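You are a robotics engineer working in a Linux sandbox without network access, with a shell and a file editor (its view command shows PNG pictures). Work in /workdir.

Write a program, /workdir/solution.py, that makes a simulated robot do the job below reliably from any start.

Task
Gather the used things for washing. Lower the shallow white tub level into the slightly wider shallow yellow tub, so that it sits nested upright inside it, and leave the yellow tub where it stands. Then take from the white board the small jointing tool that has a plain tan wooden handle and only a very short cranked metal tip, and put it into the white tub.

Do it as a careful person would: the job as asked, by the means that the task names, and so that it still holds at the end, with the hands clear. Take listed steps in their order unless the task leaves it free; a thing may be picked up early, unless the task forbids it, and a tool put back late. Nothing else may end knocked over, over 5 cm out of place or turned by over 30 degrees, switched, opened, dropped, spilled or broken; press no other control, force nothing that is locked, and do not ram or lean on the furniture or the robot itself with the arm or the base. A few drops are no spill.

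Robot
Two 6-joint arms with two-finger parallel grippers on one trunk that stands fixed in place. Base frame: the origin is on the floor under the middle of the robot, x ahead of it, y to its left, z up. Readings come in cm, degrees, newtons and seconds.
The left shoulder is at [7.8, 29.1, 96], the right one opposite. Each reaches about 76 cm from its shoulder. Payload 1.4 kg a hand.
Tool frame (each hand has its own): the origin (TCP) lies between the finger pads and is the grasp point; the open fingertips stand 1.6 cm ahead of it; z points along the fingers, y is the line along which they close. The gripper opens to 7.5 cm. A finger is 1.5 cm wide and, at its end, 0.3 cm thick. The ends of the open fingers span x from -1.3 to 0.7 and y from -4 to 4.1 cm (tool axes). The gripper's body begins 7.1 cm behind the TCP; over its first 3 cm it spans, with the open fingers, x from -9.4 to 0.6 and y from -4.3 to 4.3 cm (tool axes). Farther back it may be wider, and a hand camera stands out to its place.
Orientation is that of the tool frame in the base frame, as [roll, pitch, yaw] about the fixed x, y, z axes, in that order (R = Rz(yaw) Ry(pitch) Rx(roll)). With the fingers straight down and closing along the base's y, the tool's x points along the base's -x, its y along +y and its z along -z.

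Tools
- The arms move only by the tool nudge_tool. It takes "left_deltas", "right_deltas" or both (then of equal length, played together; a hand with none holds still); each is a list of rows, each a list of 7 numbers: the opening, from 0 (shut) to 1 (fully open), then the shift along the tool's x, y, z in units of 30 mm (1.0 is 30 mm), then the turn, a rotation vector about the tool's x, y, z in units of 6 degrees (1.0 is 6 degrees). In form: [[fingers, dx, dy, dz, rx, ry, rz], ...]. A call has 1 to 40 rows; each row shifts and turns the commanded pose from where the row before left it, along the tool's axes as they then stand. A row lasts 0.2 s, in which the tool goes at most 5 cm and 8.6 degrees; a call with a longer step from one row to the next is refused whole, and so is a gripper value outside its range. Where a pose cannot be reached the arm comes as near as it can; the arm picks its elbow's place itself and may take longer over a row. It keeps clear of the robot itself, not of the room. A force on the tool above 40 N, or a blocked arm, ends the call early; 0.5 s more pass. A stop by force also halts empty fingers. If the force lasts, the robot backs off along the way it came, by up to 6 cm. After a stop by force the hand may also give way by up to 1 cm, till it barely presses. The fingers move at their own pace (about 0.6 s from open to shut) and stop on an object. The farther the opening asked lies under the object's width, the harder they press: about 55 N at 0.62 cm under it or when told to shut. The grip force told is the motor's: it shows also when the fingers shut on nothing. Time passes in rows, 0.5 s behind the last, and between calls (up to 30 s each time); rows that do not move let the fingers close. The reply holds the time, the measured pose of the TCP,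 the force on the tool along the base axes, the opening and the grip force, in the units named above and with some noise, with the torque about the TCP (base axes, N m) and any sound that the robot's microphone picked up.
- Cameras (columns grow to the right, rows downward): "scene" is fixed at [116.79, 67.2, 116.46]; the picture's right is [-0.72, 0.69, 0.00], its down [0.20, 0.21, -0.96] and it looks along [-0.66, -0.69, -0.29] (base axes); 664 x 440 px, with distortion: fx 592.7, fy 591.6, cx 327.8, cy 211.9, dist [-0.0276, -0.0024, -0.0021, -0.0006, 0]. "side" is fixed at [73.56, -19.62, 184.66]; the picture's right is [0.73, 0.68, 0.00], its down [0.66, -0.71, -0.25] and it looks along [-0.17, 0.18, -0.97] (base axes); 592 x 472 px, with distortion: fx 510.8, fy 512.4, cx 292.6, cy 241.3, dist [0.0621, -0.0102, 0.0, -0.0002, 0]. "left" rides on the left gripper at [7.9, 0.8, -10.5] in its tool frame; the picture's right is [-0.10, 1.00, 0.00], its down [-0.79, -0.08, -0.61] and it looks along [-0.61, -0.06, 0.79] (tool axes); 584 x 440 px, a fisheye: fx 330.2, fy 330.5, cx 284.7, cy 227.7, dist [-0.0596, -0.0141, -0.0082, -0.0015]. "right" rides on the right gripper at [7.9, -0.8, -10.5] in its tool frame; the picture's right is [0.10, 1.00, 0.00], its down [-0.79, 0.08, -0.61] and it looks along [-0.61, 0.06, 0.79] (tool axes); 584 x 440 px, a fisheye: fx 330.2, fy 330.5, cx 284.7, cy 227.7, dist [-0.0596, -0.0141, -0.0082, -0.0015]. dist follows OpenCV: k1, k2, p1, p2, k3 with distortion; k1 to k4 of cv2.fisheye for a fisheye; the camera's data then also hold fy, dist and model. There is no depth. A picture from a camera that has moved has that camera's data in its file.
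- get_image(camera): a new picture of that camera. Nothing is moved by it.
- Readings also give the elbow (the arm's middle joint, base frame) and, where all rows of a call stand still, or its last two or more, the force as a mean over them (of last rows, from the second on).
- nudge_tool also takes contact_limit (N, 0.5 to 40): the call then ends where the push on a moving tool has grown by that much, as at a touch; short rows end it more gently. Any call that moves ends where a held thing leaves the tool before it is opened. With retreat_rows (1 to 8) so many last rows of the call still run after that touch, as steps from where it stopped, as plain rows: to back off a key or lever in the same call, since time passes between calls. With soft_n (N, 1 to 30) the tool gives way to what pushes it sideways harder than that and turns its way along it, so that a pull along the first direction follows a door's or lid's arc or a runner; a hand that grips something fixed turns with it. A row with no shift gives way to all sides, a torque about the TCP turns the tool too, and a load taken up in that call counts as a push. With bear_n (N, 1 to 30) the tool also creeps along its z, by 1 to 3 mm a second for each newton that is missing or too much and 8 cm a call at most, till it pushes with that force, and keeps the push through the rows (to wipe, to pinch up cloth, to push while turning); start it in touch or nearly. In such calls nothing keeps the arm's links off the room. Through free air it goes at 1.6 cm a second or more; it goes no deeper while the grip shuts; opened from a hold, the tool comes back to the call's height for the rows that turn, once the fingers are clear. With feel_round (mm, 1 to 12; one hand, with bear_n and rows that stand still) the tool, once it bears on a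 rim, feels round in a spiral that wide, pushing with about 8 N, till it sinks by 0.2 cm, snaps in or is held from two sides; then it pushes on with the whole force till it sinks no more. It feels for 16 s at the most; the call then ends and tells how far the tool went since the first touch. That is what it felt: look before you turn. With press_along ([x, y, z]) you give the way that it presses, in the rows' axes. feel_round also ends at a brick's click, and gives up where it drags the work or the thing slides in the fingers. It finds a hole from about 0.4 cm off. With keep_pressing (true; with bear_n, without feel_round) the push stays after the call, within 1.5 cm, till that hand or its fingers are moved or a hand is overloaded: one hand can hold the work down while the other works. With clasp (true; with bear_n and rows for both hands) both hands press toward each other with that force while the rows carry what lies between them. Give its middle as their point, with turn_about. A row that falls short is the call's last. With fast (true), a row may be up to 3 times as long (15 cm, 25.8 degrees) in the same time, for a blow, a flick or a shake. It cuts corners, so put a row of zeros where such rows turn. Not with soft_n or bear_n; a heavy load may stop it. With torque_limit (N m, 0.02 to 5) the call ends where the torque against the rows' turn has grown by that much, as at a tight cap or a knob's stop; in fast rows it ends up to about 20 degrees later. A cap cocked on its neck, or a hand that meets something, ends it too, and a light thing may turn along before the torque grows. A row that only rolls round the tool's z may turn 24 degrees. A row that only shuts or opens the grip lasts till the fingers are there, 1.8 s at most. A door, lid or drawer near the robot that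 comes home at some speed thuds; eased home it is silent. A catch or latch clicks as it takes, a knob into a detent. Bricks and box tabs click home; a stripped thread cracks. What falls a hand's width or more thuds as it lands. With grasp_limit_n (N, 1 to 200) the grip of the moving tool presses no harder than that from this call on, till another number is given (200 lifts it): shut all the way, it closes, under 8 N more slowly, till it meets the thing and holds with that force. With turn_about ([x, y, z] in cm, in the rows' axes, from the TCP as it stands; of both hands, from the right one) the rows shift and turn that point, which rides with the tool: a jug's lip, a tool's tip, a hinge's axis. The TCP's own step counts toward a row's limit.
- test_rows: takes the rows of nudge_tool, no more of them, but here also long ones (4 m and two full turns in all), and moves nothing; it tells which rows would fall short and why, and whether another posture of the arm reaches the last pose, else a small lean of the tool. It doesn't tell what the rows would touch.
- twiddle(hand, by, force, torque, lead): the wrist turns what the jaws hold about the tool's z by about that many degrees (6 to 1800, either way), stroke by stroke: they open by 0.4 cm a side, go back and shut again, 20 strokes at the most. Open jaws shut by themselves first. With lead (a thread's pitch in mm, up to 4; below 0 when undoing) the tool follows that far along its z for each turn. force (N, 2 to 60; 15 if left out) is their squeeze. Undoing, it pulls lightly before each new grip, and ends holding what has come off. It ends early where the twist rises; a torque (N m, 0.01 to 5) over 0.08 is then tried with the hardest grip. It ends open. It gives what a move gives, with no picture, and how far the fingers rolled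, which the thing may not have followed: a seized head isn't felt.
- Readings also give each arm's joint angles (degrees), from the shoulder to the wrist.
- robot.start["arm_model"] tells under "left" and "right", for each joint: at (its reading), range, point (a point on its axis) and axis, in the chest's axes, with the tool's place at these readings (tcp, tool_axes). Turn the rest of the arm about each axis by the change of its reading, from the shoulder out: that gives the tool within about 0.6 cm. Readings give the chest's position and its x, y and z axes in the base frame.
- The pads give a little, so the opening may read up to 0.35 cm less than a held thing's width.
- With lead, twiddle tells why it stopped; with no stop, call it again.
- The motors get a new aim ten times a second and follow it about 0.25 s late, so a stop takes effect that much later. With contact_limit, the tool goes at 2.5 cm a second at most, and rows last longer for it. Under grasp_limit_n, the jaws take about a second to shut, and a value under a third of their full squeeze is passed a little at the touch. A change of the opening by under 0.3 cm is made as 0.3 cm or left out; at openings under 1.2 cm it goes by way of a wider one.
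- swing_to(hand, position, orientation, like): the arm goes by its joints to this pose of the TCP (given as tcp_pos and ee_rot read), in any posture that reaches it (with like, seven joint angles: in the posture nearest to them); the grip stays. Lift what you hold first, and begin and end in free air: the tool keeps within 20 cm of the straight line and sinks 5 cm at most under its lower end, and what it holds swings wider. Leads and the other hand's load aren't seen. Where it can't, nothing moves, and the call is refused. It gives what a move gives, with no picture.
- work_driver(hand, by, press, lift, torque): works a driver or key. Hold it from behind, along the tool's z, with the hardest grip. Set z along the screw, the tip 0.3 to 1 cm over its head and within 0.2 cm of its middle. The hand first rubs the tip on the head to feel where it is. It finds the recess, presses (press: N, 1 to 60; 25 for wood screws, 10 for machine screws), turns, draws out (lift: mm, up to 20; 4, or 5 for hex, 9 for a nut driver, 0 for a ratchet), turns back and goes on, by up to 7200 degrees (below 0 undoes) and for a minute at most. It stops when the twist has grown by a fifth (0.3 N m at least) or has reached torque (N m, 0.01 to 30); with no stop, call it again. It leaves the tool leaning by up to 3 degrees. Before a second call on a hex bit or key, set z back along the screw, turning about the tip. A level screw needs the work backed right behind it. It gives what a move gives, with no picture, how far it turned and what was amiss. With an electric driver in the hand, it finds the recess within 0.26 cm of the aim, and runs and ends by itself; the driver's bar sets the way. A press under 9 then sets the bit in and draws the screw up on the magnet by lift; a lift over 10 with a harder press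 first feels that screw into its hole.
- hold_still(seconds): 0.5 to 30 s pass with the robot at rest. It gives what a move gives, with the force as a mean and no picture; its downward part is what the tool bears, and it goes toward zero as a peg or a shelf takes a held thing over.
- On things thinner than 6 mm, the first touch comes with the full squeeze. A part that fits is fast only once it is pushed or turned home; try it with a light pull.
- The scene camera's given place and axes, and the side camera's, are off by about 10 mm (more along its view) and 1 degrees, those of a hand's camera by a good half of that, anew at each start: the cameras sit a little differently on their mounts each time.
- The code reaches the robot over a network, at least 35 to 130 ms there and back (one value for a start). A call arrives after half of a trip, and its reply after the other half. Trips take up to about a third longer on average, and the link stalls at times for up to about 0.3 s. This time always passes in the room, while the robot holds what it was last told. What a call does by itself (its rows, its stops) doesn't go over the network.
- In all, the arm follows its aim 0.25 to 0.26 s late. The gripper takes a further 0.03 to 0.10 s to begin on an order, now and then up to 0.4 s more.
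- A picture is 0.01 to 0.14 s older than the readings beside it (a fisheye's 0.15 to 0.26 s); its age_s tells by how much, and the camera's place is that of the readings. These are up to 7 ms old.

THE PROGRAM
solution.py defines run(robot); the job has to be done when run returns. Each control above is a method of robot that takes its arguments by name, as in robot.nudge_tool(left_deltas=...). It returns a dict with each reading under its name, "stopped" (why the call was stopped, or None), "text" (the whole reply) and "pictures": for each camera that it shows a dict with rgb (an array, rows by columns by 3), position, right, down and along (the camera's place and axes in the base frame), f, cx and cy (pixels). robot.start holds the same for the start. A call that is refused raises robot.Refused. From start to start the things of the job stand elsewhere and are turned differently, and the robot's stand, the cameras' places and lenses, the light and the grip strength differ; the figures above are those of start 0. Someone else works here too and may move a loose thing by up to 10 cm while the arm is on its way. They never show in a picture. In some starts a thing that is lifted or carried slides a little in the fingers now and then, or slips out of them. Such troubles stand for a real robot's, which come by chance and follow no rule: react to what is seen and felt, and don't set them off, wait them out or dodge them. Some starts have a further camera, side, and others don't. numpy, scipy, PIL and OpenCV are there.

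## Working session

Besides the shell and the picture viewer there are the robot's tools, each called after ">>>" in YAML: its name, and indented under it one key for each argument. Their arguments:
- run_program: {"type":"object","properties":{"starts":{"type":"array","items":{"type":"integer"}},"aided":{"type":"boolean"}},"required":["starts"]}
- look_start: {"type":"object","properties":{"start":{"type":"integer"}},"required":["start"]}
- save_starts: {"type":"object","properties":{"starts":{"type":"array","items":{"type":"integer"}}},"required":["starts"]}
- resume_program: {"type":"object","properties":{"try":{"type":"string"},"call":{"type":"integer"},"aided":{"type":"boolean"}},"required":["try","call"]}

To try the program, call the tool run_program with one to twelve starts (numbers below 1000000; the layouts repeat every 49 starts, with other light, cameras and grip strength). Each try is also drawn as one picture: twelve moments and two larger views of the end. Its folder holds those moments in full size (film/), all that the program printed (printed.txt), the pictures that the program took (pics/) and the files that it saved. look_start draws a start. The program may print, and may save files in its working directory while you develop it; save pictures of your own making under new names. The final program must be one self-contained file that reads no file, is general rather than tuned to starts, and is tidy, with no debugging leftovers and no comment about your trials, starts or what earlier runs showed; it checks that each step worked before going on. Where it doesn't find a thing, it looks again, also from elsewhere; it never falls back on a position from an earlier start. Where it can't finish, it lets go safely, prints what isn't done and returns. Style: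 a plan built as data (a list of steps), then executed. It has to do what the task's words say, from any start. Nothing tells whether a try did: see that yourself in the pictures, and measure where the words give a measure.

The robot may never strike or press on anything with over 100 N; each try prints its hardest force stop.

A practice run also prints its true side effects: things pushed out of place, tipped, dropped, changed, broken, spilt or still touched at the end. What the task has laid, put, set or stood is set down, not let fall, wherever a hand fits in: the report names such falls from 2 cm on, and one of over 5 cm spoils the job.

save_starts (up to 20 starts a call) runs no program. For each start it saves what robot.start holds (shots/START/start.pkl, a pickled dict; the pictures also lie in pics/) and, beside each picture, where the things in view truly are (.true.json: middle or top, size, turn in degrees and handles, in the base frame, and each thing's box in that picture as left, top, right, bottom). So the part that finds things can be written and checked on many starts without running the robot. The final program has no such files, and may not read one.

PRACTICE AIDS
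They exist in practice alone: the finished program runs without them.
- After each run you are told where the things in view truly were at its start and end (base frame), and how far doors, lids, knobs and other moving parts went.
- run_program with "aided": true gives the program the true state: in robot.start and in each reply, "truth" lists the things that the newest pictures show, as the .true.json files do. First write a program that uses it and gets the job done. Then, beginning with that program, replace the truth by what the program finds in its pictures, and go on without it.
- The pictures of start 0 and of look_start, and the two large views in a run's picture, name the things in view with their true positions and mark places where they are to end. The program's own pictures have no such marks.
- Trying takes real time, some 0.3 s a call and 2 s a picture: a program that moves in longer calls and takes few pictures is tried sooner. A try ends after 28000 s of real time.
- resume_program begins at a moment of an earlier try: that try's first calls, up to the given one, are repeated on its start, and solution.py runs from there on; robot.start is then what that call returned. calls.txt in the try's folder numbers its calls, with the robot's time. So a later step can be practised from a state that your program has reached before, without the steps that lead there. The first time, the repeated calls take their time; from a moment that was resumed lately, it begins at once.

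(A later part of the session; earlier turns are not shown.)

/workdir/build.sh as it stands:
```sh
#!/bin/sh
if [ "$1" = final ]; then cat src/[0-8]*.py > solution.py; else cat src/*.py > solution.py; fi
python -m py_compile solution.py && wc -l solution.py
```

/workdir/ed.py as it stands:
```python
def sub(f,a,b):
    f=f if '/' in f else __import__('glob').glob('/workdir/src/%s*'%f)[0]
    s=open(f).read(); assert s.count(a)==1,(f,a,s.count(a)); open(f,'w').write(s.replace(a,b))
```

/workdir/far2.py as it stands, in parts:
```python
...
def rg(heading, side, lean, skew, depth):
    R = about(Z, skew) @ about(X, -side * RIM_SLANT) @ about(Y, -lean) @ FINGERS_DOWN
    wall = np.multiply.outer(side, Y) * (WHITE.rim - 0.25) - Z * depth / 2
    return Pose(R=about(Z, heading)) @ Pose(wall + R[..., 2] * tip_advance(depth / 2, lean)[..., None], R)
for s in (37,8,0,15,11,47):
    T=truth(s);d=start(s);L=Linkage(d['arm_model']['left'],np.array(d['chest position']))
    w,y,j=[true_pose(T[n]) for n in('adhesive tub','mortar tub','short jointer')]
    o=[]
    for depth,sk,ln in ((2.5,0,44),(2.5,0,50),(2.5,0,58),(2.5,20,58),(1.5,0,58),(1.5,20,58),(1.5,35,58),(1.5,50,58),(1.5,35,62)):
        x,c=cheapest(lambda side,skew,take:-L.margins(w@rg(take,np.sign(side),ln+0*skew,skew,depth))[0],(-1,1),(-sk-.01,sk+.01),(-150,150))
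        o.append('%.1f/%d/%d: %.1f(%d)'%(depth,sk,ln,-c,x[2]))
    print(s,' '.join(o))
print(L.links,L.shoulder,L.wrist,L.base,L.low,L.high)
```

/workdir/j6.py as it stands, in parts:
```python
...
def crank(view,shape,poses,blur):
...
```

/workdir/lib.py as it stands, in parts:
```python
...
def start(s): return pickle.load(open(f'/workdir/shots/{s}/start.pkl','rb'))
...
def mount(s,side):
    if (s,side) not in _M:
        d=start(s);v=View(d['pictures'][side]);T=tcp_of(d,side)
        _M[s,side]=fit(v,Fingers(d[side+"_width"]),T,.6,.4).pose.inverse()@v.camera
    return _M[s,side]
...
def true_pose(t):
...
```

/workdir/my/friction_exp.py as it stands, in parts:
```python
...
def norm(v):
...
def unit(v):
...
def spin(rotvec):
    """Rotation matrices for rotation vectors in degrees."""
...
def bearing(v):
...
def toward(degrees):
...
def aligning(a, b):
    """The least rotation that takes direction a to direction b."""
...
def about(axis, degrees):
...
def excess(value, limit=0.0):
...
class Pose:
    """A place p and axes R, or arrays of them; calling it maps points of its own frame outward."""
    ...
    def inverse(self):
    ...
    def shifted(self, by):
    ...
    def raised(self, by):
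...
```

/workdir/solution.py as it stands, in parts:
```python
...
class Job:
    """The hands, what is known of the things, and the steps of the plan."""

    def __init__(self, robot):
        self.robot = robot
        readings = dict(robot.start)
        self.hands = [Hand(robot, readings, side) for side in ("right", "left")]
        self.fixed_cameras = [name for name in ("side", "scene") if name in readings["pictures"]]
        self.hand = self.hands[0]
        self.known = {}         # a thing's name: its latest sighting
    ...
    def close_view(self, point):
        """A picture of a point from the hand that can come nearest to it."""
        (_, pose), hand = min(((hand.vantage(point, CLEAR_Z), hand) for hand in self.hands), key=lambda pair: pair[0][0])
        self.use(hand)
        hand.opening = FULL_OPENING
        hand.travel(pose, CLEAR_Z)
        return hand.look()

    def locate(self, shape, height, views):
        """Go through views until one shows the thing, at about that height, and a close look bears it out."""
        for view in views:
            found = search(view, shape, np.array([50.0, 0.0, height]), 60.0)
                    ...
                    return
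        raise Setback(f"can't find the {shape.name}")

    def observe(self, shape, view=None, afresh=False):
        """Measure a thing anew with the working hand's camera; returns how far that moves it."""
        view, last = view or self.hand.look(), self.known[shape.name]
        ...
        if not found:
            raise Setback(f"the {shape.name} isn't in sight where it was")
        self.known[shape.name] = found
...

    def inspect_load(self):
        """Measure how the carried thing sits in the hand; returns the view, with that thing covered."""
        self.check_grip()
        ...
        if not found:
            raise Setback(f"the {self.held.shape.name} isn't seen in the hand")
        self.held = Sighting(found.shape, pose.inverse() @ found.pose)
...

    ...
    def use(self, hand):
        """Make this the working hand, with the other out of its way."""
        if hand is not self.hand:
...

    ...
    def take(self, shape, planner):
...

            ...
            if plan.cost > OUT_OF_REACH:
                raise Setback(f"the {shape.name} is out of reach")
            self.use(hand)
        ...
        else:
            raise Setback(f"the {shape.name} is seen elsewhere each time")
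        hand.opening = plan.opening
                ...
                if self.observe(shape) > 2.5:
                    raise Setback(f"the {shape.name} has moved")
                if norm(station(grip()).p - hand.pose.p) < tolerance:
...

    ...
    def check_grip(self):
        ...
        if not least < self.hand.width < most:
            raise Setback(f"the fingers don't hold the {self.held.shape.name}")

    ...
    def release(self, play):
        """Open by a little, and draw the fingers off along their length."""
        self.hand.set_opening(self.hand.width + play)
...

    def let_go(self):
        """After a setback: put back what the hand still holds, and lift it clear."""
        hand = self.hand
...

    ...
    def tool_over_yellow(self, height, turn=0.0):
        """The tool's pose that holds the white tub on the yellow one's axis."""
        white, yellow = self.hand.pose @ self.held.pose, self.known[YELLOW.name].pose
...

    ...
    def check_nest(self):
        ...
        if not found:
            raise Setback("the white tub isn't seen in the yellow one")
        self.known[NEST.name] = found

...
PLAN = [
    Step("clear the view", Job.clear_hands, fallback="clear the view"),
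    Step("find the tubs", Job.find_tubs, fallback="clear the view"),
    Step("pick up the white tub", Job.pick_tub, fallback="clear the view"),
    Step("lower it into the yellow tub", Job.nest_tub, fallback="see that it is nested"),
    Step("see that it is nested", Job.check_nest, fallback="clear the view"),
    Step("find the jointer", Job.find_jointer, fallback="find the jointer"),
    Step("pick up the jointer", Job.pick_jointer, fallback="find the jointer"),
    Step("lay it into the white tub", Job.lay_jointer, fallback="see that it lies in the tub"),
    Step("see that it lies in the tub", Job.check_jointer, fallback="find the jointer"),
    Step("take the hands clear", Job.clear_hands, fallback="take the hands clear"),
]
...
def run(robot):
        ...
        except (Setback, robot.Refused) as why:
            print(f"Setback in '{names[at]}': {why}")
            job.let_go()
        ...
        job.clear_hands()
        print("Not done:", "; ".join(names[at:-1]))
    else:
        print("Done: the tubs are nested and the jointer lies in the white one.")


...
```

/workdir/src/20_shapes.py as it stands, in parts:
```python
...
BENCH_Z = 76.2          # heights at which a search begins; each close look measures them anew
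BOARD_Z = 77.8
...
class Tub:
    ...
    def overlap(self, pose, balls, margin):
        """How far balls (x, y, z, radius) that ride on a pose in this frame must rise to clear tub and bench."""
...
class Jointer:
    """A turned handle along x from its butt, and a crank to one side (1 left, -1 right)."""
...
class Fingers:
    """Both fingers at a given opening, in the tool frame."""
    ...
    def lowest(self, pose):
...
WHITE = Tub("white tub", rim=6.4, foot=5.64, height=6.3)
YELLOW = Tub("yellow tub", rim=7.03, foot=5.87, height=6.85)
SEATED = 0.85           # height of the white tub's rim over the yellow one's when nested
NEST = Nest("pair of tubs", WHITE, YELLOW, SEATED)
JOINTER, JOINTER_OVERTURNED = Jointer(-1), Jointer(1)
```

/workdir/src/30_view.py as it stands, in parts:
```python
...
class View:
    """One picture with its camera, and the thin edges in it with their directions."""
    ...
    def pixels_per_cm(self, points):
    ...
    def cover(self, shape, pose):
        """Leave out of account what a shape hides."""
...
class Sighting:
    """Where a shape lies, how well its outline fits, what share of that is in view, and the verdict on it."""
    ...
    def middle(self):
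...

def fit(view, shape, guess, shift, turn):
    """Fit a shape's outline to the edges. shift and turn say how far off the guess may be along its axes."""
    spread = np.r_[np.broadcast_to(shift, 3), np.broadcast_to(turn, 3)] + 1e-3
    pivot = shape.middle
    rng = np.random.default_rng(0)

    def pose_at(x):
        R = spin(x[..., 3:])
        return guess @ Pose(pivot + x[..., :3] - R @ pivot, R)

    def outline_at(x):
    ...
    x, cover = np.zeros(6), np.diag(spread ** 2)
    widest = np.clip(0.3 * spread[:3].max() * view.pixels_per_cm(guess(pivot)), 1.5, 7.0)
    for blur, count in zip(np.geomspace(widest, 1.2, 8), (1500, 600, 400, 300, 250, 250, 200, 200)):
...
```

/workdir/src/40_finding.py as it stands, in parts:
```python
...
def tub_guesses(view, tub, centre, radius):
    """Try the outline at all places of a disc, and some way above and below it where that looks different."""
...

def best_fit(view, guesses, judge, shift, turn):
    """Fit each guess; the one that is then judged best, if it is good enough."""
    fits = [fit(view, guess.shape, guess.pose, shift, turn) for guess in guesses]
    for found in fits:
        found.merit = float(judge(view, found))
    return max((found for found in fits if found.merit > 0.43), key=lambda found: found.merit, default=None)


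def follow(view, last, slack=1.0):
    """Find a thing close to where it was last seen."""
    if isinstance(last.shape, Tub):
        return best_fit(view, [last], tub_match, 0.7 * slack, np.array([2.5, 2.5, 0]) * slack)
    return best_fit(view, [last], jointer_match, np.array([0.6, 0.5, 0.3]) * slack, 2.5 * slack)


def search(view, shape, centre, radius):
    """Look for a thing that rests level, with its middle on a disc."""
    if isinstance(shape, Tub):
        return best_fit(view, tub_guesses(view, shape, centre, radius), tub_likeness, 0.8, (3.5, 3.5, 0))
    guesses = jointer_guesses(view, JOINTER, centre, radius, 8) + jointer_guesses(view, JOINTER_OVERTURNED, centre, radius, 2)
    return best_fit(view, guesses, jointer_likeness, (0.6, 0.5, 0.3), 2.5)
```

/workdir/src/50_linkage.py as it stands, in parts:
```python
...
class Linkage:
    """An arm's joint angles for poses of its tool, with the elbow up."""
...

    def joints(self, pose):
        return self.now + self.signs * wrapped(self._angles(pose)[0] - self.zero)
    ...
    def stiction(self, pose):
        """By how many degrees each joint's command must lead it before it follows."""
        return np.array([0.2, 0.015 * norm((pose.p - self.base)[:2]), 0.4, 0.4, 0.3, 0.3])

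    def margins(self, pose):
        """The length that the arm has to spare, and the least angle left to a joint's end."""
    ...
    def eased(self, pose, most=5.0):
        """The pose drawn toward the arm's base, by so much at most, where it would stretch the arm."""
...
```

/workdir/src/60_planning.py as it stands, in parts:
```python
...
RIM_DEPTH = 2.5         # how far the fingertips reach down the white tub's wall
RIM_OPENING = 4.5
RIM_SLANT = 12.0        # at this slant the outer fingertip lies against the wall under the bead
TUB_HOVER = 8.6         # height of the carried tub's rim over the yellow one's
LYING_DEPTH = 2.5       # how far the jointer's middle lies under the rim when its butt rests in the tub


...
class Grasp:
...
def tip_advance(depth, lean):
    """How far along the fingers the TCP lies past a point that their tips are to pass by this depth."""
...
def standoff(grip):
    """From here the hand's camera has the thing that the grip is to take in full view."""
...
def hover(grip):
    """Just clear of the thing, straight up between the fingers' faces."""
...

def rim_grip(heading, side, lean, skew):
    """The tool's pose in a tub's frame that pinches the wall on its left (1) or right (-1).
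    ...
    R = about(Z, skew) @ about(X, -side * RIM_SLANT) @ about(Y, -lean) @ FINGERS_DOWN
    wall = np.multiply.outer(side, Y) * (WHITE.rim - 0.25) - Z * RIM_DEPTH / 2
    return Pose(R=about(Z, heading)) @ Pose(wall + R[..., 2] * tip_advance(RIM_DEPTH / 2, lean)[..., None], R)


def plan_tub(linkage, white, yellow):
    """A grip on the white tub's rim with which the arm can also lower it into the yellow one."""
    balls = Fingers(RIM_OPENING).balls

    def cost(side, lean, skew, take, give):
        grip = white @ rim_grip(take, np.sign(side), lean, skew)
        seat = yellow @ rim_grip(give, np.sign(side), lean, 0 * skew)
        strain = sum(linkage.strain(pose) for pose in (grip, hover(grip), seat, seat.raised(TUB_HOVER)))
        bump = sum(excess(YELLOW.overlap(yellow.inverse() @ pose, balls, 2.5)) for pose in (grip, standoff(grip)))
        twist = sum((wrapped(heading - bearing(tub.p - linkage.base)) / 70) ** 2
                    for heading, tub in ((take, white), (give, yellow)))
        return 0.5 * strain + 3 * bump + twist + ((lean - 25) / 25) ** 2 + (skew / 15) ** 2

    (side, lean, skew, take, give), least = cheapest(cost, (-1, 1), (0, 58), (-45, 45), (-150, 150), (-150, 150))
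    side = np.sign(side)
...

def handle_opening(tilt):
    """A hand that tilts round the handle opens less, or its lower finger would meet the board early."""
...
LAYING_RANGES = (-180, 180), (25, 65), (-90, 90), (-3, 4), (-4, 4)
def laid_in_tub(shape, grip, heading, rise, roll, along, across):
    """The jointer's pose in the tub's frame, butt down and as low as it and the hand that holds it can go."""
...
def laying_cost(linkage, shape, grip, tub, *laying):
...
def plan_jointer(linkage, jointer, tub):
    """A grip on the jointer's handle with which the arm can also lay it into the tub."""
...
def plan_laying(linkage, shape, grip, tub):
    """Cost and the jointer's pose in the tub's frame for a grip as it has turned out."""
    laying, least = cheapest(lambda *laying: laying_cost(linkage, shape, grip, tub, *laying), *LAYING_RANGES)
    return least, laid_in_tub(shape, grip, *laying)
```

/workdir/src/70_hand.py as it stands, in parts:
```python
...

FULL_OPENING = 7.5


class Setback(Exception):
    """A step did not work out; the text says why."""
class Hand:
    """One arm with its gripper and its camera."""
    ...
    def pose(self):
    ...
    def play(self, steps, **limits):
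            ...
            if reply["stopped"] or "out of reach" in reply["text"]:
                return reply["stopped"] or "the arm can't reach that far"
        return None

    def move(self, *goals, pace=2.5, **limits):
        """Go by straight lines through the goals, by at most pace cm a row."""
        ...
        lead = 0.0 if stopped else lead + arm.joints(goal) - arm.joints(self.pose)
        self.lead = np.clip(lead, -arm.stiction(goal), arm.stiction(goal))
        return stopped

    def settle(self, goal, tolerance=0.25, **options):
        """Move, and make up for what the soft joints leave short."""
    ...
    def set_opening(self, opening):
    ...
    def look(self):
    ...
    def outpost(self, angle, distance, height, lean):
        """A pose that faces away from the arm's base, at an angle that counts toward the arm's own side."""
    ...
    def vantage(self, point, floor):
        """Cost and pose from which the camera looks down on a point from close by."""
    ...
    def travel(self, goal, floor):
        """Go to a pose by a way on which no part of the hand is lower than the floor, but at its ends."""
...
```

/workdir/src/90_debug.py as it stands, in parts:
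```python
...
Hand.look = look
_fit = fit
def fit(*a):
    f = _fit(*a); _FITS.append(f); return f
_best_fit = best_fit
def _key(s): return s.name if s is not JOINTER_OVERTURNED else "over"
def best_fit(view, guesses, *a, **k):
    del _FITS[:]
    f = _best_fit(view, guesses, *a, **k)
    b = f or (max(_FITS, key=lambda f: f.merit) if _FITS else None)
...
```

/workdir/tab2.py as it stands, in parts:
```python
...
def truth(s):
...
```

View /workdir/my/m.png

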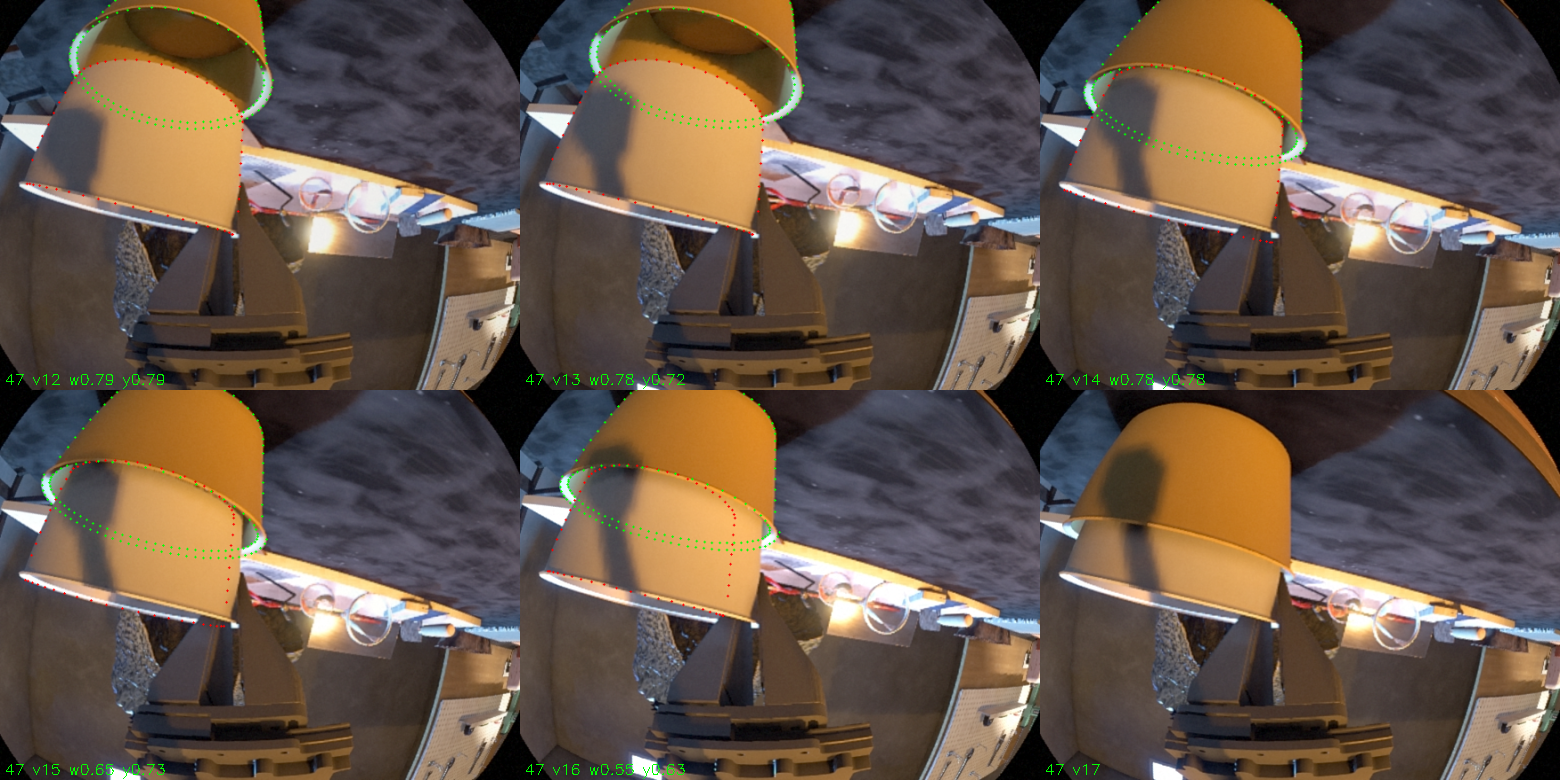

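```bash
cd /workdir && cp -r src src_c4 && cat > e1.py <<'E'
from ed import sub
# fit about a pivot frame
sub('30','''def fit(view, shape, guess, shift, turn):
    """Fit a shape's outline to the edges. shift and turn say how far off the guess may be along its axes."""
    spread = np.r_[np.broadcast_to(shift, 3), np.broadcast_to(turn, 3)] + 1e-3
    pivot = shape.middle
    rng = np.random.default_rng(0)

    def pose_at(x):
        R = spin(x[..., 3:])
        return guess @ Pose(pivot + x[..., :3] - R @ pivot, R)
''','''def fit(view, shape, guess, shift, turn, pivot=None):
    """Fit a shape's outline to the edges.

    shift and turn say how far off the guess may be along the axes of the pivot, by default the shape's middle.
    """
    spread = np.r_[np.broadcast_to(shift, 3), np.broadcast_to(turn, 3)] + 1e-3
    pivot = pivot or guess @ Pose(shape.middle)
    from_pivot = pivot.inverse() @ guess
    rng = np.random.default_rng(0)

    def pose_at(x):
        return pivot @ Pose(x[..., :3], spin(x[..., 3:])) @ from_pivot
''')
sub('30','view.pixels_per_cm(guess(pivot))','view.pixels_per_cm(pivot.p)')
sub('40','''def best_fit(view, guesses, judge, shift, turn):
    """Fit each guess; the one that is then judged best, if it is good enough."""
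    fits = [fit(view, guess.shape, guess.pose, shift, turn) for guess in guesses]
    for found in fits:
        found.merit = float(judge(view, found))
    return max((found for found in fits if found.merit > 0.43), key=lambda found: found.merit, default=None)


def follow(view, last, slack=1.0):
    """Find a thing close to where it was last seen."""
    if isinstance(last.shape, Tub):
        return best_fit(view, [last], tub_match, 0.7 * slack, np.array([2.5, 2.5, 0]) * slack)
    return best_fit(view, [last], jointer_match, np.array([0.6, 0.5, 0.3]) * slack, 2.5 * slack)
''','''def best_of(view, fits, judge, handicaps=0.0):
    """The fit that is judged best, if it is good enough."""
    for found in fits:
        found.merit = float(judge(view, found))
    if fits:
        best = fits[np.argmax(np.array([found.merit for found in fits]) - handicaps)]
        if best.merit > 0.43:
            return best
    return None


def follow(view, last, tool=None):
    """Find a thing close to where it was last seen. One that a tool holds can only slide between the pads."""
    is_tub = isinstance(last.shape, Tub)
    if tool:
        leeway = np.array([[0.5, 0.15, 0.5], [2.0, 3.5, 2.0]]), np.array([[1.3, 0.15, 1.3], [3.0, 10.0, 3.0]])
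    else:
        near = np.array([[0.7, 0.7, 0.7], [2.5, 2.5, 0.0]] if is_tub else [[0.6, 0.5, 0.3], [2.5, 2.5, 2.5]])
        leeway = near, near * [[2.5], [1.5]]
    fits = [fit(view, last.shape, last.pose, shift, turn, tool) for shift, turn in leeway]
    return best_of(view, fits, tub_match if is_tub else jointer_match, handicaps=np.array([0.0, 0.05]))
''')
sub('40','''        return best_fit(view, tub_guesses(view, shape, centre, radius), tub_likeness, 0.8, (3.5, 3.5, 0))
''','''        guesses = tub_guesses(view, shape, centre, radius)
        return best_of(view, [fit(view, shape, guess.pose, 0.8, (3.5, 3.5, 0)) for guess in guesses], tub_likeness)
''')
sub('40','''    return best_fit(view, guesses, jointer_likeness, (0.6, 0.5, 0.3), 2.5)''',
'''    return best_of(view, [fit(view, guess.shape, guess.pose, (0.6, 0.5, 0.3), 2.5) for guess in guesses], jointer_likeness)''')
# debug
sub('90','''_fit = fit
def fit(*a):
    f = _fit(*a); _FITS.append(f); return f
_best_fit = best_fit''','''_best_of = best_of''')
sub('90','''def best_fit(view, guesses, *a, **k):
    del _FITS[:]
    f = _best_fit(view, guesses, *a, **k)''','''def best_of(view, guesses, *a, **k):
    _FITS = guesses
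    f = _best_of(view, guesses, *a, **k)''')
# planning
sub('60','''RIM_OPENING = 4.5
''','''RIM_OPENING = 4.5
FETCH_DEPTH = 1.5       # the same two for a pinch that only draws a far tub nearer
FETCH_OPENING = 6.2
EASY_REACH = 68.5       # a tub that is farther from the arm's base is drawn nearer first
''')
sub('60','TUB_HOVER = 8.6 ','TUB_HOVER = 8.0 ')
sub('60','def rim_grip(heading, side, lean, skew):','def rim_grip(heading, side, lean, skew, depth=RIM_DEPTH):')
sub('60','''- Z * RIM_DEPTH / 2
    return Pose(R=about(Z, heading)) @ Pose(wall + R[..., 2] * tip_advance(RIM_DEPTH / 2, lean)[..., None], R)
''','''- Z * depth / 2
    return Pose(R=about(Z, heading)) @ Pose(wall + R[..., 2] * tip_advance(depth / 2, lean)[..., None], R)


def bump_into(yellow, *tools):
    """How deep the hand would come into the room round the yellow tub at these poses."""
    balls = Fingers(FETCH_OPENING).balls
    return sum(excess(YELLOW.overlap(yellow.inverse() @ tool, balls, 2.5)) for tool in tools)


def plan_fetch(linkage, white, yellow):
    """A shallow pinch on the near side of the white tub's rim, which reaches farthest."""
    def cost(side, lean, skew, heading):
        grip = white @ rim_grip(heading, np.sign(side), lean, skew, FETCH_DEPTH)
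        strain = linkage.strain(grip) + linkage.strain(hover(grip))
        bump = bump_into(yellow, grip, standoff(grip), grip.shifted(-5.0 * toward(bearing(white.p - linkage.base))))
        return 5 * strain + 3 * bump + ((lean - 25) / 25) ** 2 + (skew / 25) ** 2

    (side, lean, skew, heading), least = cheapest(cost, (-1, 1), (0, 60), (-36, 36), (-150, 150))
    grip, squared = (rim_grip(heading, np.sign(side), lean, angle, FETCH_DEPTH) for angle in (skew, 0.0))
    return Grasp(least, grip, FETCH_OPENING, squared)


def plan_drawing(linkage, tool, white, yellow):
    """The shift that brings the pinched white tub well within reach and keeps it and the hand off the yellow one."""
    def cost(angle, length):
        shift = toward(angle + bearing(linkage.base - white.p)) * length[:, None]
        far = excess(linkage.distance(white.p + shift), EASY_REACH - 5.0)
        close = sum(excess(WHITE.rim + YELLOW.rim + 5.0, np.linalg.norm(white.p + t * shift - yellow.p, axis=1))
                    for t in (0.5, 1.0))
        return (far / 2) ** 2 + close ** 2 + 3 * bump_into(yellow, tool.shifted(shift / 2), tool.shifted(shift)) + length / 10

    (angle, length), _ = cheapest(cost, (-60, 60), (3, 18))
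    return toward(angle + bearing(linkage.base - white.p)) * length
''')
sub('60','''    balls = Fingers(RIM_OPENING).balls

    def cost(side, lean, skew, take, give):''','''    def cost(side, lean, skew, take, give):''')
sub('60','''        bump = sum(excess(YELLOW.overlap(yellow.inverse() @ pose, balls, 2.5)) for pose in (grip, standoff(grip)))
''','''        bump = bump_into(yellow, grip, standoff(grip))
''')
sub('60','(-1, 1), (0, 58), (-45, 45)','(-1, 1), (0, 52), (-20, 20)')
sub('60','return 0.5 * strain + 3 * bump + twist','return 2 * strain + 3 * bump + twist')
sub('50','''    def joints(self, pose):''','''    def distance(self, points):
        return np.linalg.norm((points - self.base)[..., :2], axis=-1)

    def joints(self, pose):''')
sub('50','0.015 * norm((pose.p - self.base)[:2])','0.015 * self.distance(pose.p)')
# hand
sub('70','''FULL_OPENING = 7.5
''','''FULL_OPENING = 7.5
TOO_FAR = "the arm can't reach that far"
''')
sub('70','''or "the arm can't reach that far"
        return None''','''or TOO_FAR
        return None''')
sub('70','''        self.lead = np.clip(lead, -arm.stiction(goal), arm.stiction(goal))
        return stopped
''','''        self.lead = np.clip(lead, -arm.stiction(goal), arm.stiction(goal))
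        return None if stopped == TOO_FAR and norm(goal.p - self.pose.p) < 1.2 else stopped
''')
E
python e1.py && cat > src/80_job.py <<'E'
# ---------------------------------------------------------------- the job

CLEAR_Z = BENCH_Z + 11.0        # hands travel above this height
SURVEY = [(0, 41, 96, 12), (0, 53, 100, 38), (-28, 42, 96, 14), (24, 42, 96, 14), (-24, 53, 100, 38), (20, 53, 100, 38),
          (0, 26, 98, 5), (-55, 40, 96, 14), (-40, 26, 98, 5)]       # angle, distance, height, lean
HELD_WIDTH = {WHITE.name: (0.2, 1.1), JOINTER.name: (1.8, 2.9)}
OUT_OF_REACH = 60.0             # no grip that costs more is tried


class Job:
    """The hands, what is known of the things, and the steps of the plan."""

    def __init__(self, robot):
        self.robot = robot
        readings = dict(robot.start)
        self.hands = [Hand(robot, readings, side) for side in ("right", "left")]
        self.fixed_cameras = [name for name in ("side", "scene") if name in readings["pictures"]]
        self.hand = self.hands[0]
        self.known = {}         # a thing's name: its latest sighting
        self.grasp = None       # the latest grip's plan
        self.held = None        # the carried thing's sighting, in the tool frame
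        self.source = None      # the tool's pose where the carried thing was taken

    def pose_of(self, shape):
        return self.known[shape.name].pose

    def distance(self, point):
        return min(hand.linkage.distance(point) for hand in self.hands)

    # -- looking

    def fixed_views(self):
        for name in self.fixed_cameras:
            yield View(self.robot.get_image(camera=name)["pictures"][name])

    def survey_views(self):
        for hand in self.hands:
            self.use(hand)
            for post in SURVEY:
                hand.travel(hand.outpost(*post), CLEAR_Z)
                yield hand.look()

    def close_view(self, point):
        """A picture of a point from the hand that can come nearest to it."""
        (_, pose), hand = min(((hand.vantage(point, CLEAR_Z), hand) for hand in self.hands), key=lambda pair: pair[0][0])
        self.use(hand)
        hand.opening = FULL_OPENING
        hand.travel(pose, CLEAR_Z)
        return hand.look()

    def locate(self, shape, height, views):
        """Go through views until one shows the thing, at about that height, and a close look bears it out."""
        for view in views:
            found = search(view, shape, np.array([50.0, 0.0, height]), 60.0)
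            if found and self.distance(found.middle) < 85.0:
                point = found.middle * [1, 1, 0] + Z * height
                found = search(self.close_view(point), shape, point, 12.0)
                if found and found.merit > 0.48:
                    self.known[shape.name] = found
                    return
        raise Setback(f"can't find the {shape.name}")

    def observe(self, shape, view=None, afresh=False):
        """Measure a thing anew with the working hand's camera; returns how far that moves it."""
        view, last = view or self.hand.look(), self.known[shape.name]
        if afresh:
            found = search(view, last.shape, last.middle, 15.0) or follow(view, last)
        else:
            found = follow(view, last) or search(view, last.shape, last.middle, 15.0)
        if not found:
            raise Setback(f"the {shape.name} isn't in sight where it was")
        self.known[shape.name] = found
        return norm(found.middle - last.middle)

    def inspect_load(self):
        """Measure how the carried thing sits in the hand; returns the view, with that thing covered."""
        self.check_grip()
        view, tool = self.hand.look(), self.hand.pose
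        found = follow(view, Sighting(self.held.shape, tool @ self.held.pose), tool)
        if not found:
            raise Setback(f"the {self.held.shape.name} isn't seen in the hand")
        self.held = Sighting(found.shape, tool.inverse() @ found.pose)
        view.cover(found.shape, found.pose)
        return view

    # -- handling

    def park(self, hand):
        rest = hand.outpost(15, 25, 102, 5)
        if norm(hand.pose.p - rest.p) > 4.0:
            hand.travel(rest, CLEAR_Z)

    def use(self, hand):
        """Make this the working hand, with the other out of its way."""
        if hand is not self.hand:
            self.park(self.hand)
        self.hand = hand

    def take(self, shape, planner, other):
        """Close in on a thing, measuring it anew at each stop, and grip it as planned with regard to another."""
        def grip():
            return self.pose_of(shape) @ self.grasp.grip

        for _ in range(4):
            plans = [(planner(hand.linkage, self.known[shape.name], self.pose_of(other)), hand) for hand in self.hands]
            self.grasp, hand = min(plans, key=lambda pair: pair[0].cost)
            if self.grasp.cost > OUT_OF_REACH:
                raise Setback(f"the {shape.name} is out of reach")
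            self.use(hand)
            hand.opening = FULL_OPENING
            hand.travel(standoff(grip()), CLEAR_Z)
            if self.observe(shape, afresh=True) < 1.5:
                break
        else:
            raise Setback(f"the {shape.name} is seen elsewhere each time")
        hand.opening = self.grasp.opening
        for station, tolerance in ((hover, 0.5), (lambda pose: pose, 0.35)):
            for _ in range(3):
                self.check(hand.settle(station(grip()), pace=1.2))
                if self.observe(shape) > 2.5:
                    raise Setback(f"the {shape.name} has moved")
                if norm(station(grip()).p - hand.pose.p) < tolerance:
                    break
        self.source, found = hand.pose, self.known[shape.name]
        in_hand = self.grasp.squared.inverse() if self.grasp.squared else hand.pose.inverse() @ found.pose
        self.held = Sighting(found.shape, in_hand)
        hand.set_opening(0.0)
        self.check_grip()

    @staticmethod
    def check(stopped):
        if stopped:
            raise Setback(stopped)

    def check_grip(self):
        least, most = HELD_WIDTH[self.held.shape.name]
        if not least < self.hand.width < most:
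            raise Setback(f"the fingers don't hold the {self.held.shape.name}")

    def carry(self, *goals, pace=2.0):
        self.check(self.hand.move(*goals, pace=pace))
        self.check_grip()

    def line_up(self, target, tool_goal):
        """Bring the load over its target, measuring both anew after each move."""
        for attempt in range(6):
            self.check(self.hand.settle(tool_goal(), pace=1.2))
            self.observe(target, self.inspect_load())
            if norm(tool_goal().p - self.hand.pose.p) < 0.3 + 0.08 * attempt:
                return
        raise Setback(f"can't line up with the {target.name}")

    def release(self, play):
        """Open by a little, and draw the fingers off along their length."""
        hand = self.hand
        self.known[self.held.shape.name] = Sighting(self.held.shape, hand.pose @ self.held.pose)
        self.held = None
        hand.set_opening(hand.width + play)
        clear = hand.pose.shifted(-2.5 * hand.pose.R[:, 2]).raised(0.5)
        hand.move(clear, clear.raised(3.0), pace=1.0)

    def let_go(self):
        """After a setback: put back what the hand still holds, and lift it clear."""
        hand, back = self.hand, self.source
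        if self.held and hand.width > 0.15:
            rise = excess(hand.pose.p[2], back.p[2]) + 7.0 * (norm((hand.pose.p - back.p)[:2]) > 3.0)
            hand.move(hand.pose.raised(back.p[2] + rise - hand.pose.p[2]), hand.linkage.eased(back.raised(rise)),
                      back.raised(2.0), pace=2.0)
            hand.settle(back.raised(0.2), pace=0.8)
        if self.held:
            self.release(1.5)
        if hand.lowest() < CLEAR_Z:
            hand.move(hover(hand.pose), pace=1.5)

    # -- steps

    def clear_hands(self):
        for hand in self.hands:
            self.park(hand)

    def find_tubs(self):
        overviews = list(self.fixed_views())
        for tub in (YELLOW, WHITE):
            self.locate(tub, BENCH_Z + tub.height, chain(overviews, self.survey_views()))

    def fetch_tub(self):
        if self.distance(self.pose_of(WHITE).p) > EASY_REACH:
            self.take(WHITE, plan_fetch, YELLOW)
            hand, tool = self.hand, self.hand.pose
            shift = plan_drawing(hand.linkage, tool, tool @ self.held.pose, self.pose_of(YELLOW))
            self.source = tool.shifted(shift)
            self.carry(tool.shifted(shift / 3).raised(0.8), self.source.raised(0.8), pace=1.2)
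            self.check(hand.settle(self.source, pace=0.8))
            self.release(2.0)

    def pick_tub(self):
        self.take(WHITE, plan_tub, YELLOW)
        self.carry(self.hand.linkage.eased(self.hand.pose.raised(3.0), 2.0))
        self.inspect_load()

    def tool_over_yellow(self, height=TUB_HOVER, turn=0.0):
        """The tool's pose that holds the white tub on the yellow one's axis."""
        white, yellow = self.hand.pose @ self.held.pose, self.pose_of(YELLOW)
        R = aligning(white.R[:, 2], yellow.R[:, 2]) @ about(white.R[:, 2], turn) @ white.R
        return Pose(yellow(Z * height), R) @ self.held.pose.inverse()

    def nest_tub(self):
        hand = self.hand
        above = self.tool_over_yellow(TUB_HOVER + 1.4, self.grasp.swing)
        self.carry(hand.linkage.eased(hand.pose.raised(above.p[2] + 0.5 - hand.pose.p[2])), above)
        self.observe(YELLOW, self.inspect_load())
        self.line_up(YELLOW, self.tool_over_yellow)
        depth = -Fingers(hand.width).lowest(self.held.pose.inverse())
        self.check(hand.settle(self.tool_over_yellow(np.clip(depth - 0.5, SEATED, SEATED + 1.4)), pace=0.6))
        self.release(1.0)

    def check_nest(self):
        place = self.pose_of(YELLOW).raised(SEATED)
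        found = search(self.close_view(place.p), NEST, place.p, 4.0)
        if not found:
            raise Setback("the white tub isn't seen in the yellow one")
        self.known[NEST.name] = found

    def find_jointer(self):
        self.locate(JOINTER, BOARD_Z + Jointer.RADIUS, self.survey_views())

    def pick_jointer(self):
        self.take(JOINTER, plan_jointer, NEST)
        self.inspect_load()
        self.carry(self.hand.linkage.eased(self.hand.pose.raised(4.0), 1.0))
        self.inspect_load()

    def lay_jointer(self):
        hand = self.hand
        laid = plan_laying(hand.linkage, self.held.shape, self.held.pose.inverse(), self.pose_of(NEST))

        def tool_at(height):
            return self.pose_of(NEST) @ laid.raised(height) @ self.held.pose.inverse()

        above = tool_at(9.0)
        above = above.shifted(7.0 * unit((above(hand.mount.p) - above.p) * [1, 1, 0]))
        self.carry(hand.linkage.eased(hand.pose.raised(excess(above.p[2], hand.pose.p[2]))), above)
        self.observe(NEST, self.inspect_load(), afresh=True)
        self.line_up(NEST, lambda: tool_at(6.8))
        self.check(hand.settle(tool_at(0.1), pace=0.8))
        self.release(1.4)

    def check_jointer(self):
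        view = self.close_view(self.pose_of(NEST).p)
        self.observe(NEST, view)
        follow(view, self.known[JOINTER.name])


@dataclass
class Step:
    name: str
    action: object
    fallback: str       # the step to go on with after a setback


PLAN = [
    Step("clear the view", Job.clear_hands, fallback="clear the view"),
    Step("find the tubs", Job.find_tubs, fallback="clear the view"),
    Step("draw the white tub within easy reach", Job.fetch_tub, fallback="clear the view"),
    Step("pick up the white tub", Job.pick_tub, fallback="clear the view"),
    Step("lower it into the yellow tub", Job.nest_tub, fallback="see that it is nested"),
    Step("see that it is nested", Job.check_nest, fallback="clear the view"),
    Step("find the jointer", Job.find_jointer, fallback="find the jointer"),
    Step("pick up the jointer", Job.pick_jointer, fallback="find the jointer"),
    Step("lay it into the white tub", Job.lay_jointer, fallback="find the jointer"),
    Step("see that it lies in the tub", Job.check_jointer, fallback="find the jointer"),
    Step("take the hands clear", Job.clear_hands, fallback="take the hands clear"),
]
MOST_SETBACKS = 4


def run(robot):
    job, names = Job(robot), [step.name for step in PLAN]
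    at = setbacks = 0
    while at < len(PLAN) and setbacks < MOST_SETBACKS:
        try:
            PLAN[at].action(job)
            at += 1
        except (Setback, robot.Refused) as why:
            print(f"Setback in '{names[at]}': {why}")
            job.let_go()
            at, setbacks = names.index(PLAN[at].fallback), setbacks + 1
    if at < len(PLAN):
        job.clear_hands()
        print("Not done:", "; ".join(names[at:-1]))
    else:
        print("Done: the tubs are nested and the jointer lies in the white one.")


E
cat > e2.py <<'E'
from ed import sub
s=open('/workdir/src/60_planning.py').read()
a=s.index('def plan_fetch');b=s.index('def plan_drawing');c=s.index('def plan_tub');d=s.index('def handle_opening')
s=s[:a]+s[a:b].replace('grip = white @','grip = white.pose @').replace('white.p -','white.middle -')+s[b:c]+s[c:d].replace('grip = white @','grip = white.pose @').replace('((take, white),','((take, white.pose),')+s[d:]
open('/workdir/src/60_planning.py','w').write(s)
sub('60','''    """Cost and the jointer's pose in the tub's frame for a grip as it has turned out."""
    laying, least = cheapest(lambda *laying: laying_cost(linkage, shape, grip, tub, *laying), *LAYING_RANGES)
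    return least, laid_in_tub(shape, grip, *laying)''','''    """The jointer's pose in the tub's frame for a grip as it has turned out."""
    laying, _ = cheapest(lambda *laying: laying_cost(linkage, shape, grip, tub, *laying), *LAYING_RANGES)
    return laid_in_tub(shape, grip, *laying)''')
E
python e2.py; cat > t11.py <<'E'
from lib import *
import lib
from multiprocessing import Pool
np.set_printoptions(precision=0,suppress=True,linewidth=170)
_c=cheapest
def cheapest(*a):
    global last
    r=_c(*a);last=r[0];return r
lib.cheapest=cheapest
def one(s):
    T=truth(s);d=start(s);L={k:Linkage(d['arm_model'][k],np.array(d['chest position'])) for k in('left','right')}
    w,y,j=[true_pose(T[n]) for n in('adhesive tub','mortar tub','short jointer')];o=[];pre=''
    l=L['left']
    if l.distance(w.p)>EASY_REACH:
        g=plan_fetch(l,Sighting(WHITE,w),y);x=last;tool=w@g.grip;w=tool@g.squared.inverse();sh=plan_drawing(l,tool,w,y);w=w.shifted(sh)
        pre='\n    fetch %.1f %s sp %.1f shift %s -> %.0f gap %.1f'%(g.cost,x,l.margins(tool)[0],sh,l.distance(w.p),norm(w.p-y.p)-14)
    for k in L:
        g=plan_tub(L[k],Sighting(WHITE,w),y);o.append((g.cost,k,last,L[k].margins(w@g.grip)[0]))
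    c,k,x,sp=min(o,key=lambda a:a[0])
    g=plan_jointer(L['right'],Sighting(JOINTER,j),y.raised(.85));x2=last
    p=plan_laying(L['right'],JOINTER,g.grip,y.raised(.85))
    return '%2d %s %.1f %s sp %.1f | %.1f %s sp %.1f | sp %.1f drop %.1f %s ctr %.1f'%(s,k[0],c,x[1:],sp,g.cost,x2[:4],L['right'].margins(j@g.grip)[0],L['right'].margins(y.raised(8)@p@g.grip)[0],p(JOINTER.middle)[2]+2.5,last,norm(p([7.8,-2.6,0])[:2]))+pre
if __name__=='__main__':
    with Pool(2) as p: print('\n'.join(p.map(one,[int(a) for a in sys.argv[1:]] or range(49))))
E
OMP_NUM_THREADS=1 python t11.py 0 8 11 15 18 21 35 37 45 47 27 28 41 23 26 32 46 9 7 | sed 's/  */ /g'
```

```text
 0 l 0.6 [ 37. -0. -38. -49.] sp 5.0 | 0.2 [ 7. 26. -2. 1.] sp 4.6 | sp 2.5 drop 0.2 [ 48. 28. -10. 1. 0.] ctr 2.9
 fetch 2.4 [ 1. 60. -14. 35.] sp 2.9 shift [-8. 3. 0.] -> 64 gap 4.4
 8 l 0.1 [32. -0. 22. -8.] sp 3.4 | 3.0 [ 10. 15. -37. 0.] sp 3.4 | sp 2.2 drop 1.6 [107. 47. -11. 1. 2.] ctr 1.1
 fetch 9.8 [ -1. 60. 33. -58.] sp 2.3 shift [-11. 10. 0.] -> 64 gap 9.0
11 l 0.4 [37. 0. 20. -2.] sp 3.6 | 1.0 [ 8. 26. 2. 1.] sp 3.6 | sp 1.4 drop 0.6 [ 59. 34. -18. 1. 1.] ctr 2.3
 fetch 1.0 [ -1. 49. 6. -39.] sp 3.2 shift [-6. -0. 0.] -> 64 gap 11.3
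15 l 0.3 [ 35. 0. 18. -11.] sp 3.5 | 0.4 [ 6. 30. 2. 1.] sp 2.7 | sp 2.3 drop 0.2 [45. 28. -8. 1. -0.] ctr 3.4
 fetch 1.7 [ -0. 56. 9. -42.] sp 3.1 shift [-8. 0. 0.] -> 64 gap 8.0
18 l 0.1 [ 33. -0. 10. -22.] sp 3.4 | 0.2 [ 7. 25. 1. 0.] sp 3.3 | sp 6.4 drop 0.1 [ 51. 28. -12. 1. -0.] ctr 3.4
 fetch 3.3 [ -0. 60. 24. -56.] sp 2.6 shift [-9. 1. 0.] -> 64 gap 8.8
21 l 0.3 [ 36. -0. -17. -35.] sp 3.6 | 0.2 [ 6. 26. 2. 0.] sp 4.7 | sp 2.8 drop 0.2 [ 45. 28. -10. 1. -0.] ctr 3.5
 fetch 2.2 [ 1. 59. -11. 41.] sp 3.0 shift [-9. 0. 0.] -> 64 gap 9.1
35 l 0.1 [ 32. 0. -13. -26.] sp 3.4 | 0.2 [ 7. 15. -3. 1.] sp 7.6 | sp 4.8 drop 0.1 [ 45. 28. -11. 1. -0.] ctr 3.3
 fetch 4.2 [ 0. 60. -32. 55.] sp 2.5 shift [-9. 1. 0.] -> 64 gap 11.5
37 l 0.2 [ 33. -0. -1. -39.] sp 3.7 | 0.4 [ 7. 28. -2. 1.] sp 5.6 | sp 1.9 drop 0.2 [ 50. 29. -10. 1. -0.] ctr 3.6
 fetch 6.4 [ 1. 60. -36. 63.] sp 1.9 shift [-10. -0. 0.] -> 64 gap 9.5
45 l 0.2 [ 34. 0. 25. -31.] sp 3.4 | 0.2 [ 7. 22. -2. 0.] sp 9.7 | sp 13.7 drop 0.1 [ 60. 28. -11. 1. 0.] ctr 3.0
 fetch 2.2 [ -1. 59. 11. -37.] sp 3.0 shift [-9. -1. 0.] -> 64 gap 24.0
47 l 0.8 [ 44. 1. -29. -29.] sp 3.1 | 0.2 [ 7. 25. -2. 1.] sp 4.2 | sp 9.5 drop 0.1 [ 38. 28. -12. 1. -0.] ctr 3.2
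27 l 1.0 [ 47. -1. 27. -37.] sp 3.0 | 0.2 [ 7. 20. 3. 0.] sp 5.0 | sp 16.5 drop 0.1 [ 54. 28. -13. 1. -0.] ctr 3.2
28 l 0.9 [ 45. -1. 13. -38.] sp 3.1 | 0.2 [ 7. 21. 3. 1.] sp 8.7 | sp 17.9 drop 0.1 [ 47. 28. -15. 1. 0.] ctr 3.1
41 l 0.5 [38. 0. 32. -6.] sp 3.3 | 1.6 [10. 23. -3. 1.] sp 3.5 | sp 2.1 drop 1.1 [ 0. 41. 37. 0. -1.] ctr 4.3
23 l 0.2 [ 32. 0. -8. -36.] sp 17.3 | 2.3 [ 6. 28. -38. 1.] sp 2.2 | sp 34.6 drop 1.0 [31. 31. 24. 1. -2.] ctr 5.1
26 l 0.1 [ 30. -0. -2. -30.] sp 19.5 | 1.2 [ 7. 23. -29. 1.] sp 2.7 | sp 24.3 drop 0.4 [48. 32. 5. 1. -1.] ctr 4.5
32 l 0.0 [ 25. 0. -5. -48.] sp 10.2 | 2.0 [ 7. 25. -38. 1.] sp 1.8 | sp 29.9 drop 0.7 [61. 33. 17. 1. -2.] ctr 4.9
46 l 0.0 [ 28. 0. -17. -68.] sp 18.9 | 1.1 [ 7. 26. -26. 1.] sp 2.6 | sp 35.5 drop 0.4 [23. 32. 6. 1. -1.] ctr 4.5
 9 l 0.0 [ 28. -0. -19. -34.] sp 4.1 | 0.2 [ 7. 26. 2. 1.] sp 3.6 | sp 15.8 drop 0.1 [ 42. 28. -14. 1. 0.] ctr 3.0
 7 l 0.6 [ 41. -0. 25. -22.] sp 3.2 | 0.2 [ 7. 26. 5. 1.] sp 7.0 | sp 2.6 drop 0.1 [ 52. 28. -18. 1. 0.] ctr 2.9
```

```bash
cd /workdir && cat > e3.py <<'E'
from ed import sub
sub('60','''    return drop + 3 * excess(drop, 1.6) + 0.3 *''','''    overhang = excess(np.linalg.norm(pose(shape.crank[2] / 2)[..., :2], axis=-1), 2.5)
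    return drop + 3 * excess(drop, 1.6) + 0.3 * overhang ** 2 + 0.3 *''')
sub('60','''0.3 * overhang ** 2 + 0.3 * (linkage.strain(tool) + linkage.strain(tool.raised(8.0)) + twist)''','''0.3 * (overhang ** 2 + linkage.strain(tool) + linkage.strain(tool.raised(8.0)) + twist)''')
E
python e3.py; OMP_NUM_THREADS=1 python t11.py 8 41 23 26 32 46 9 7 | grep -v fetch | sed 's/  */ /g' | cut -d'|' -f2-; ./build.sh
```

```text
 2.4 [ 10. 19. -18. 1.] sp 3.4 | sp 1.7 drop 1.5 [108. 45. -28. 1. 2.] ctr 0.7
 1.6 [10. 24. -2. 1.] sp 3.6 | sp 2.1 drop 1.1 [ 98. 41. -32. 0. 1.] ctr 1.0
 2.9 [ 7. 29. -38. 1.] sp 1.9 | sp 34.5 drop 1.2 [26. 32. 19. 1. -0.] ctr 3.6
 1.6 [ 8. 24. -30. 1.] sp 2.6 | sp 24.8 drop 0.6 [45. 34. 5. 1. 0.] ctr 3.0
 2.8 [ 8. 30. -38. 1.] sp 1.9 | sp 30.6 drop 1.2 [49. 33. 14. 1. 0.] ctr 3.1
 1.5 [ 8. 26. -26. 1.] sp 2.2 | sp 36.0 drop 0.7 [26. 35. 8. 1. 0.] ctr 3.0
 0.3 [ 7. 27. 3. 1.] sp 4.2 | sp 16.7 drop 0.2 [ 44. 29. -13. 1. 0.] ctr 2.8
 0.5 [ 7. 25. 5. 1.] sp 7.4 | sp 2.8 drop 0.2 [ 47. 29. -14. 1. 0.] ctr 2.8
1307 solution.py
```

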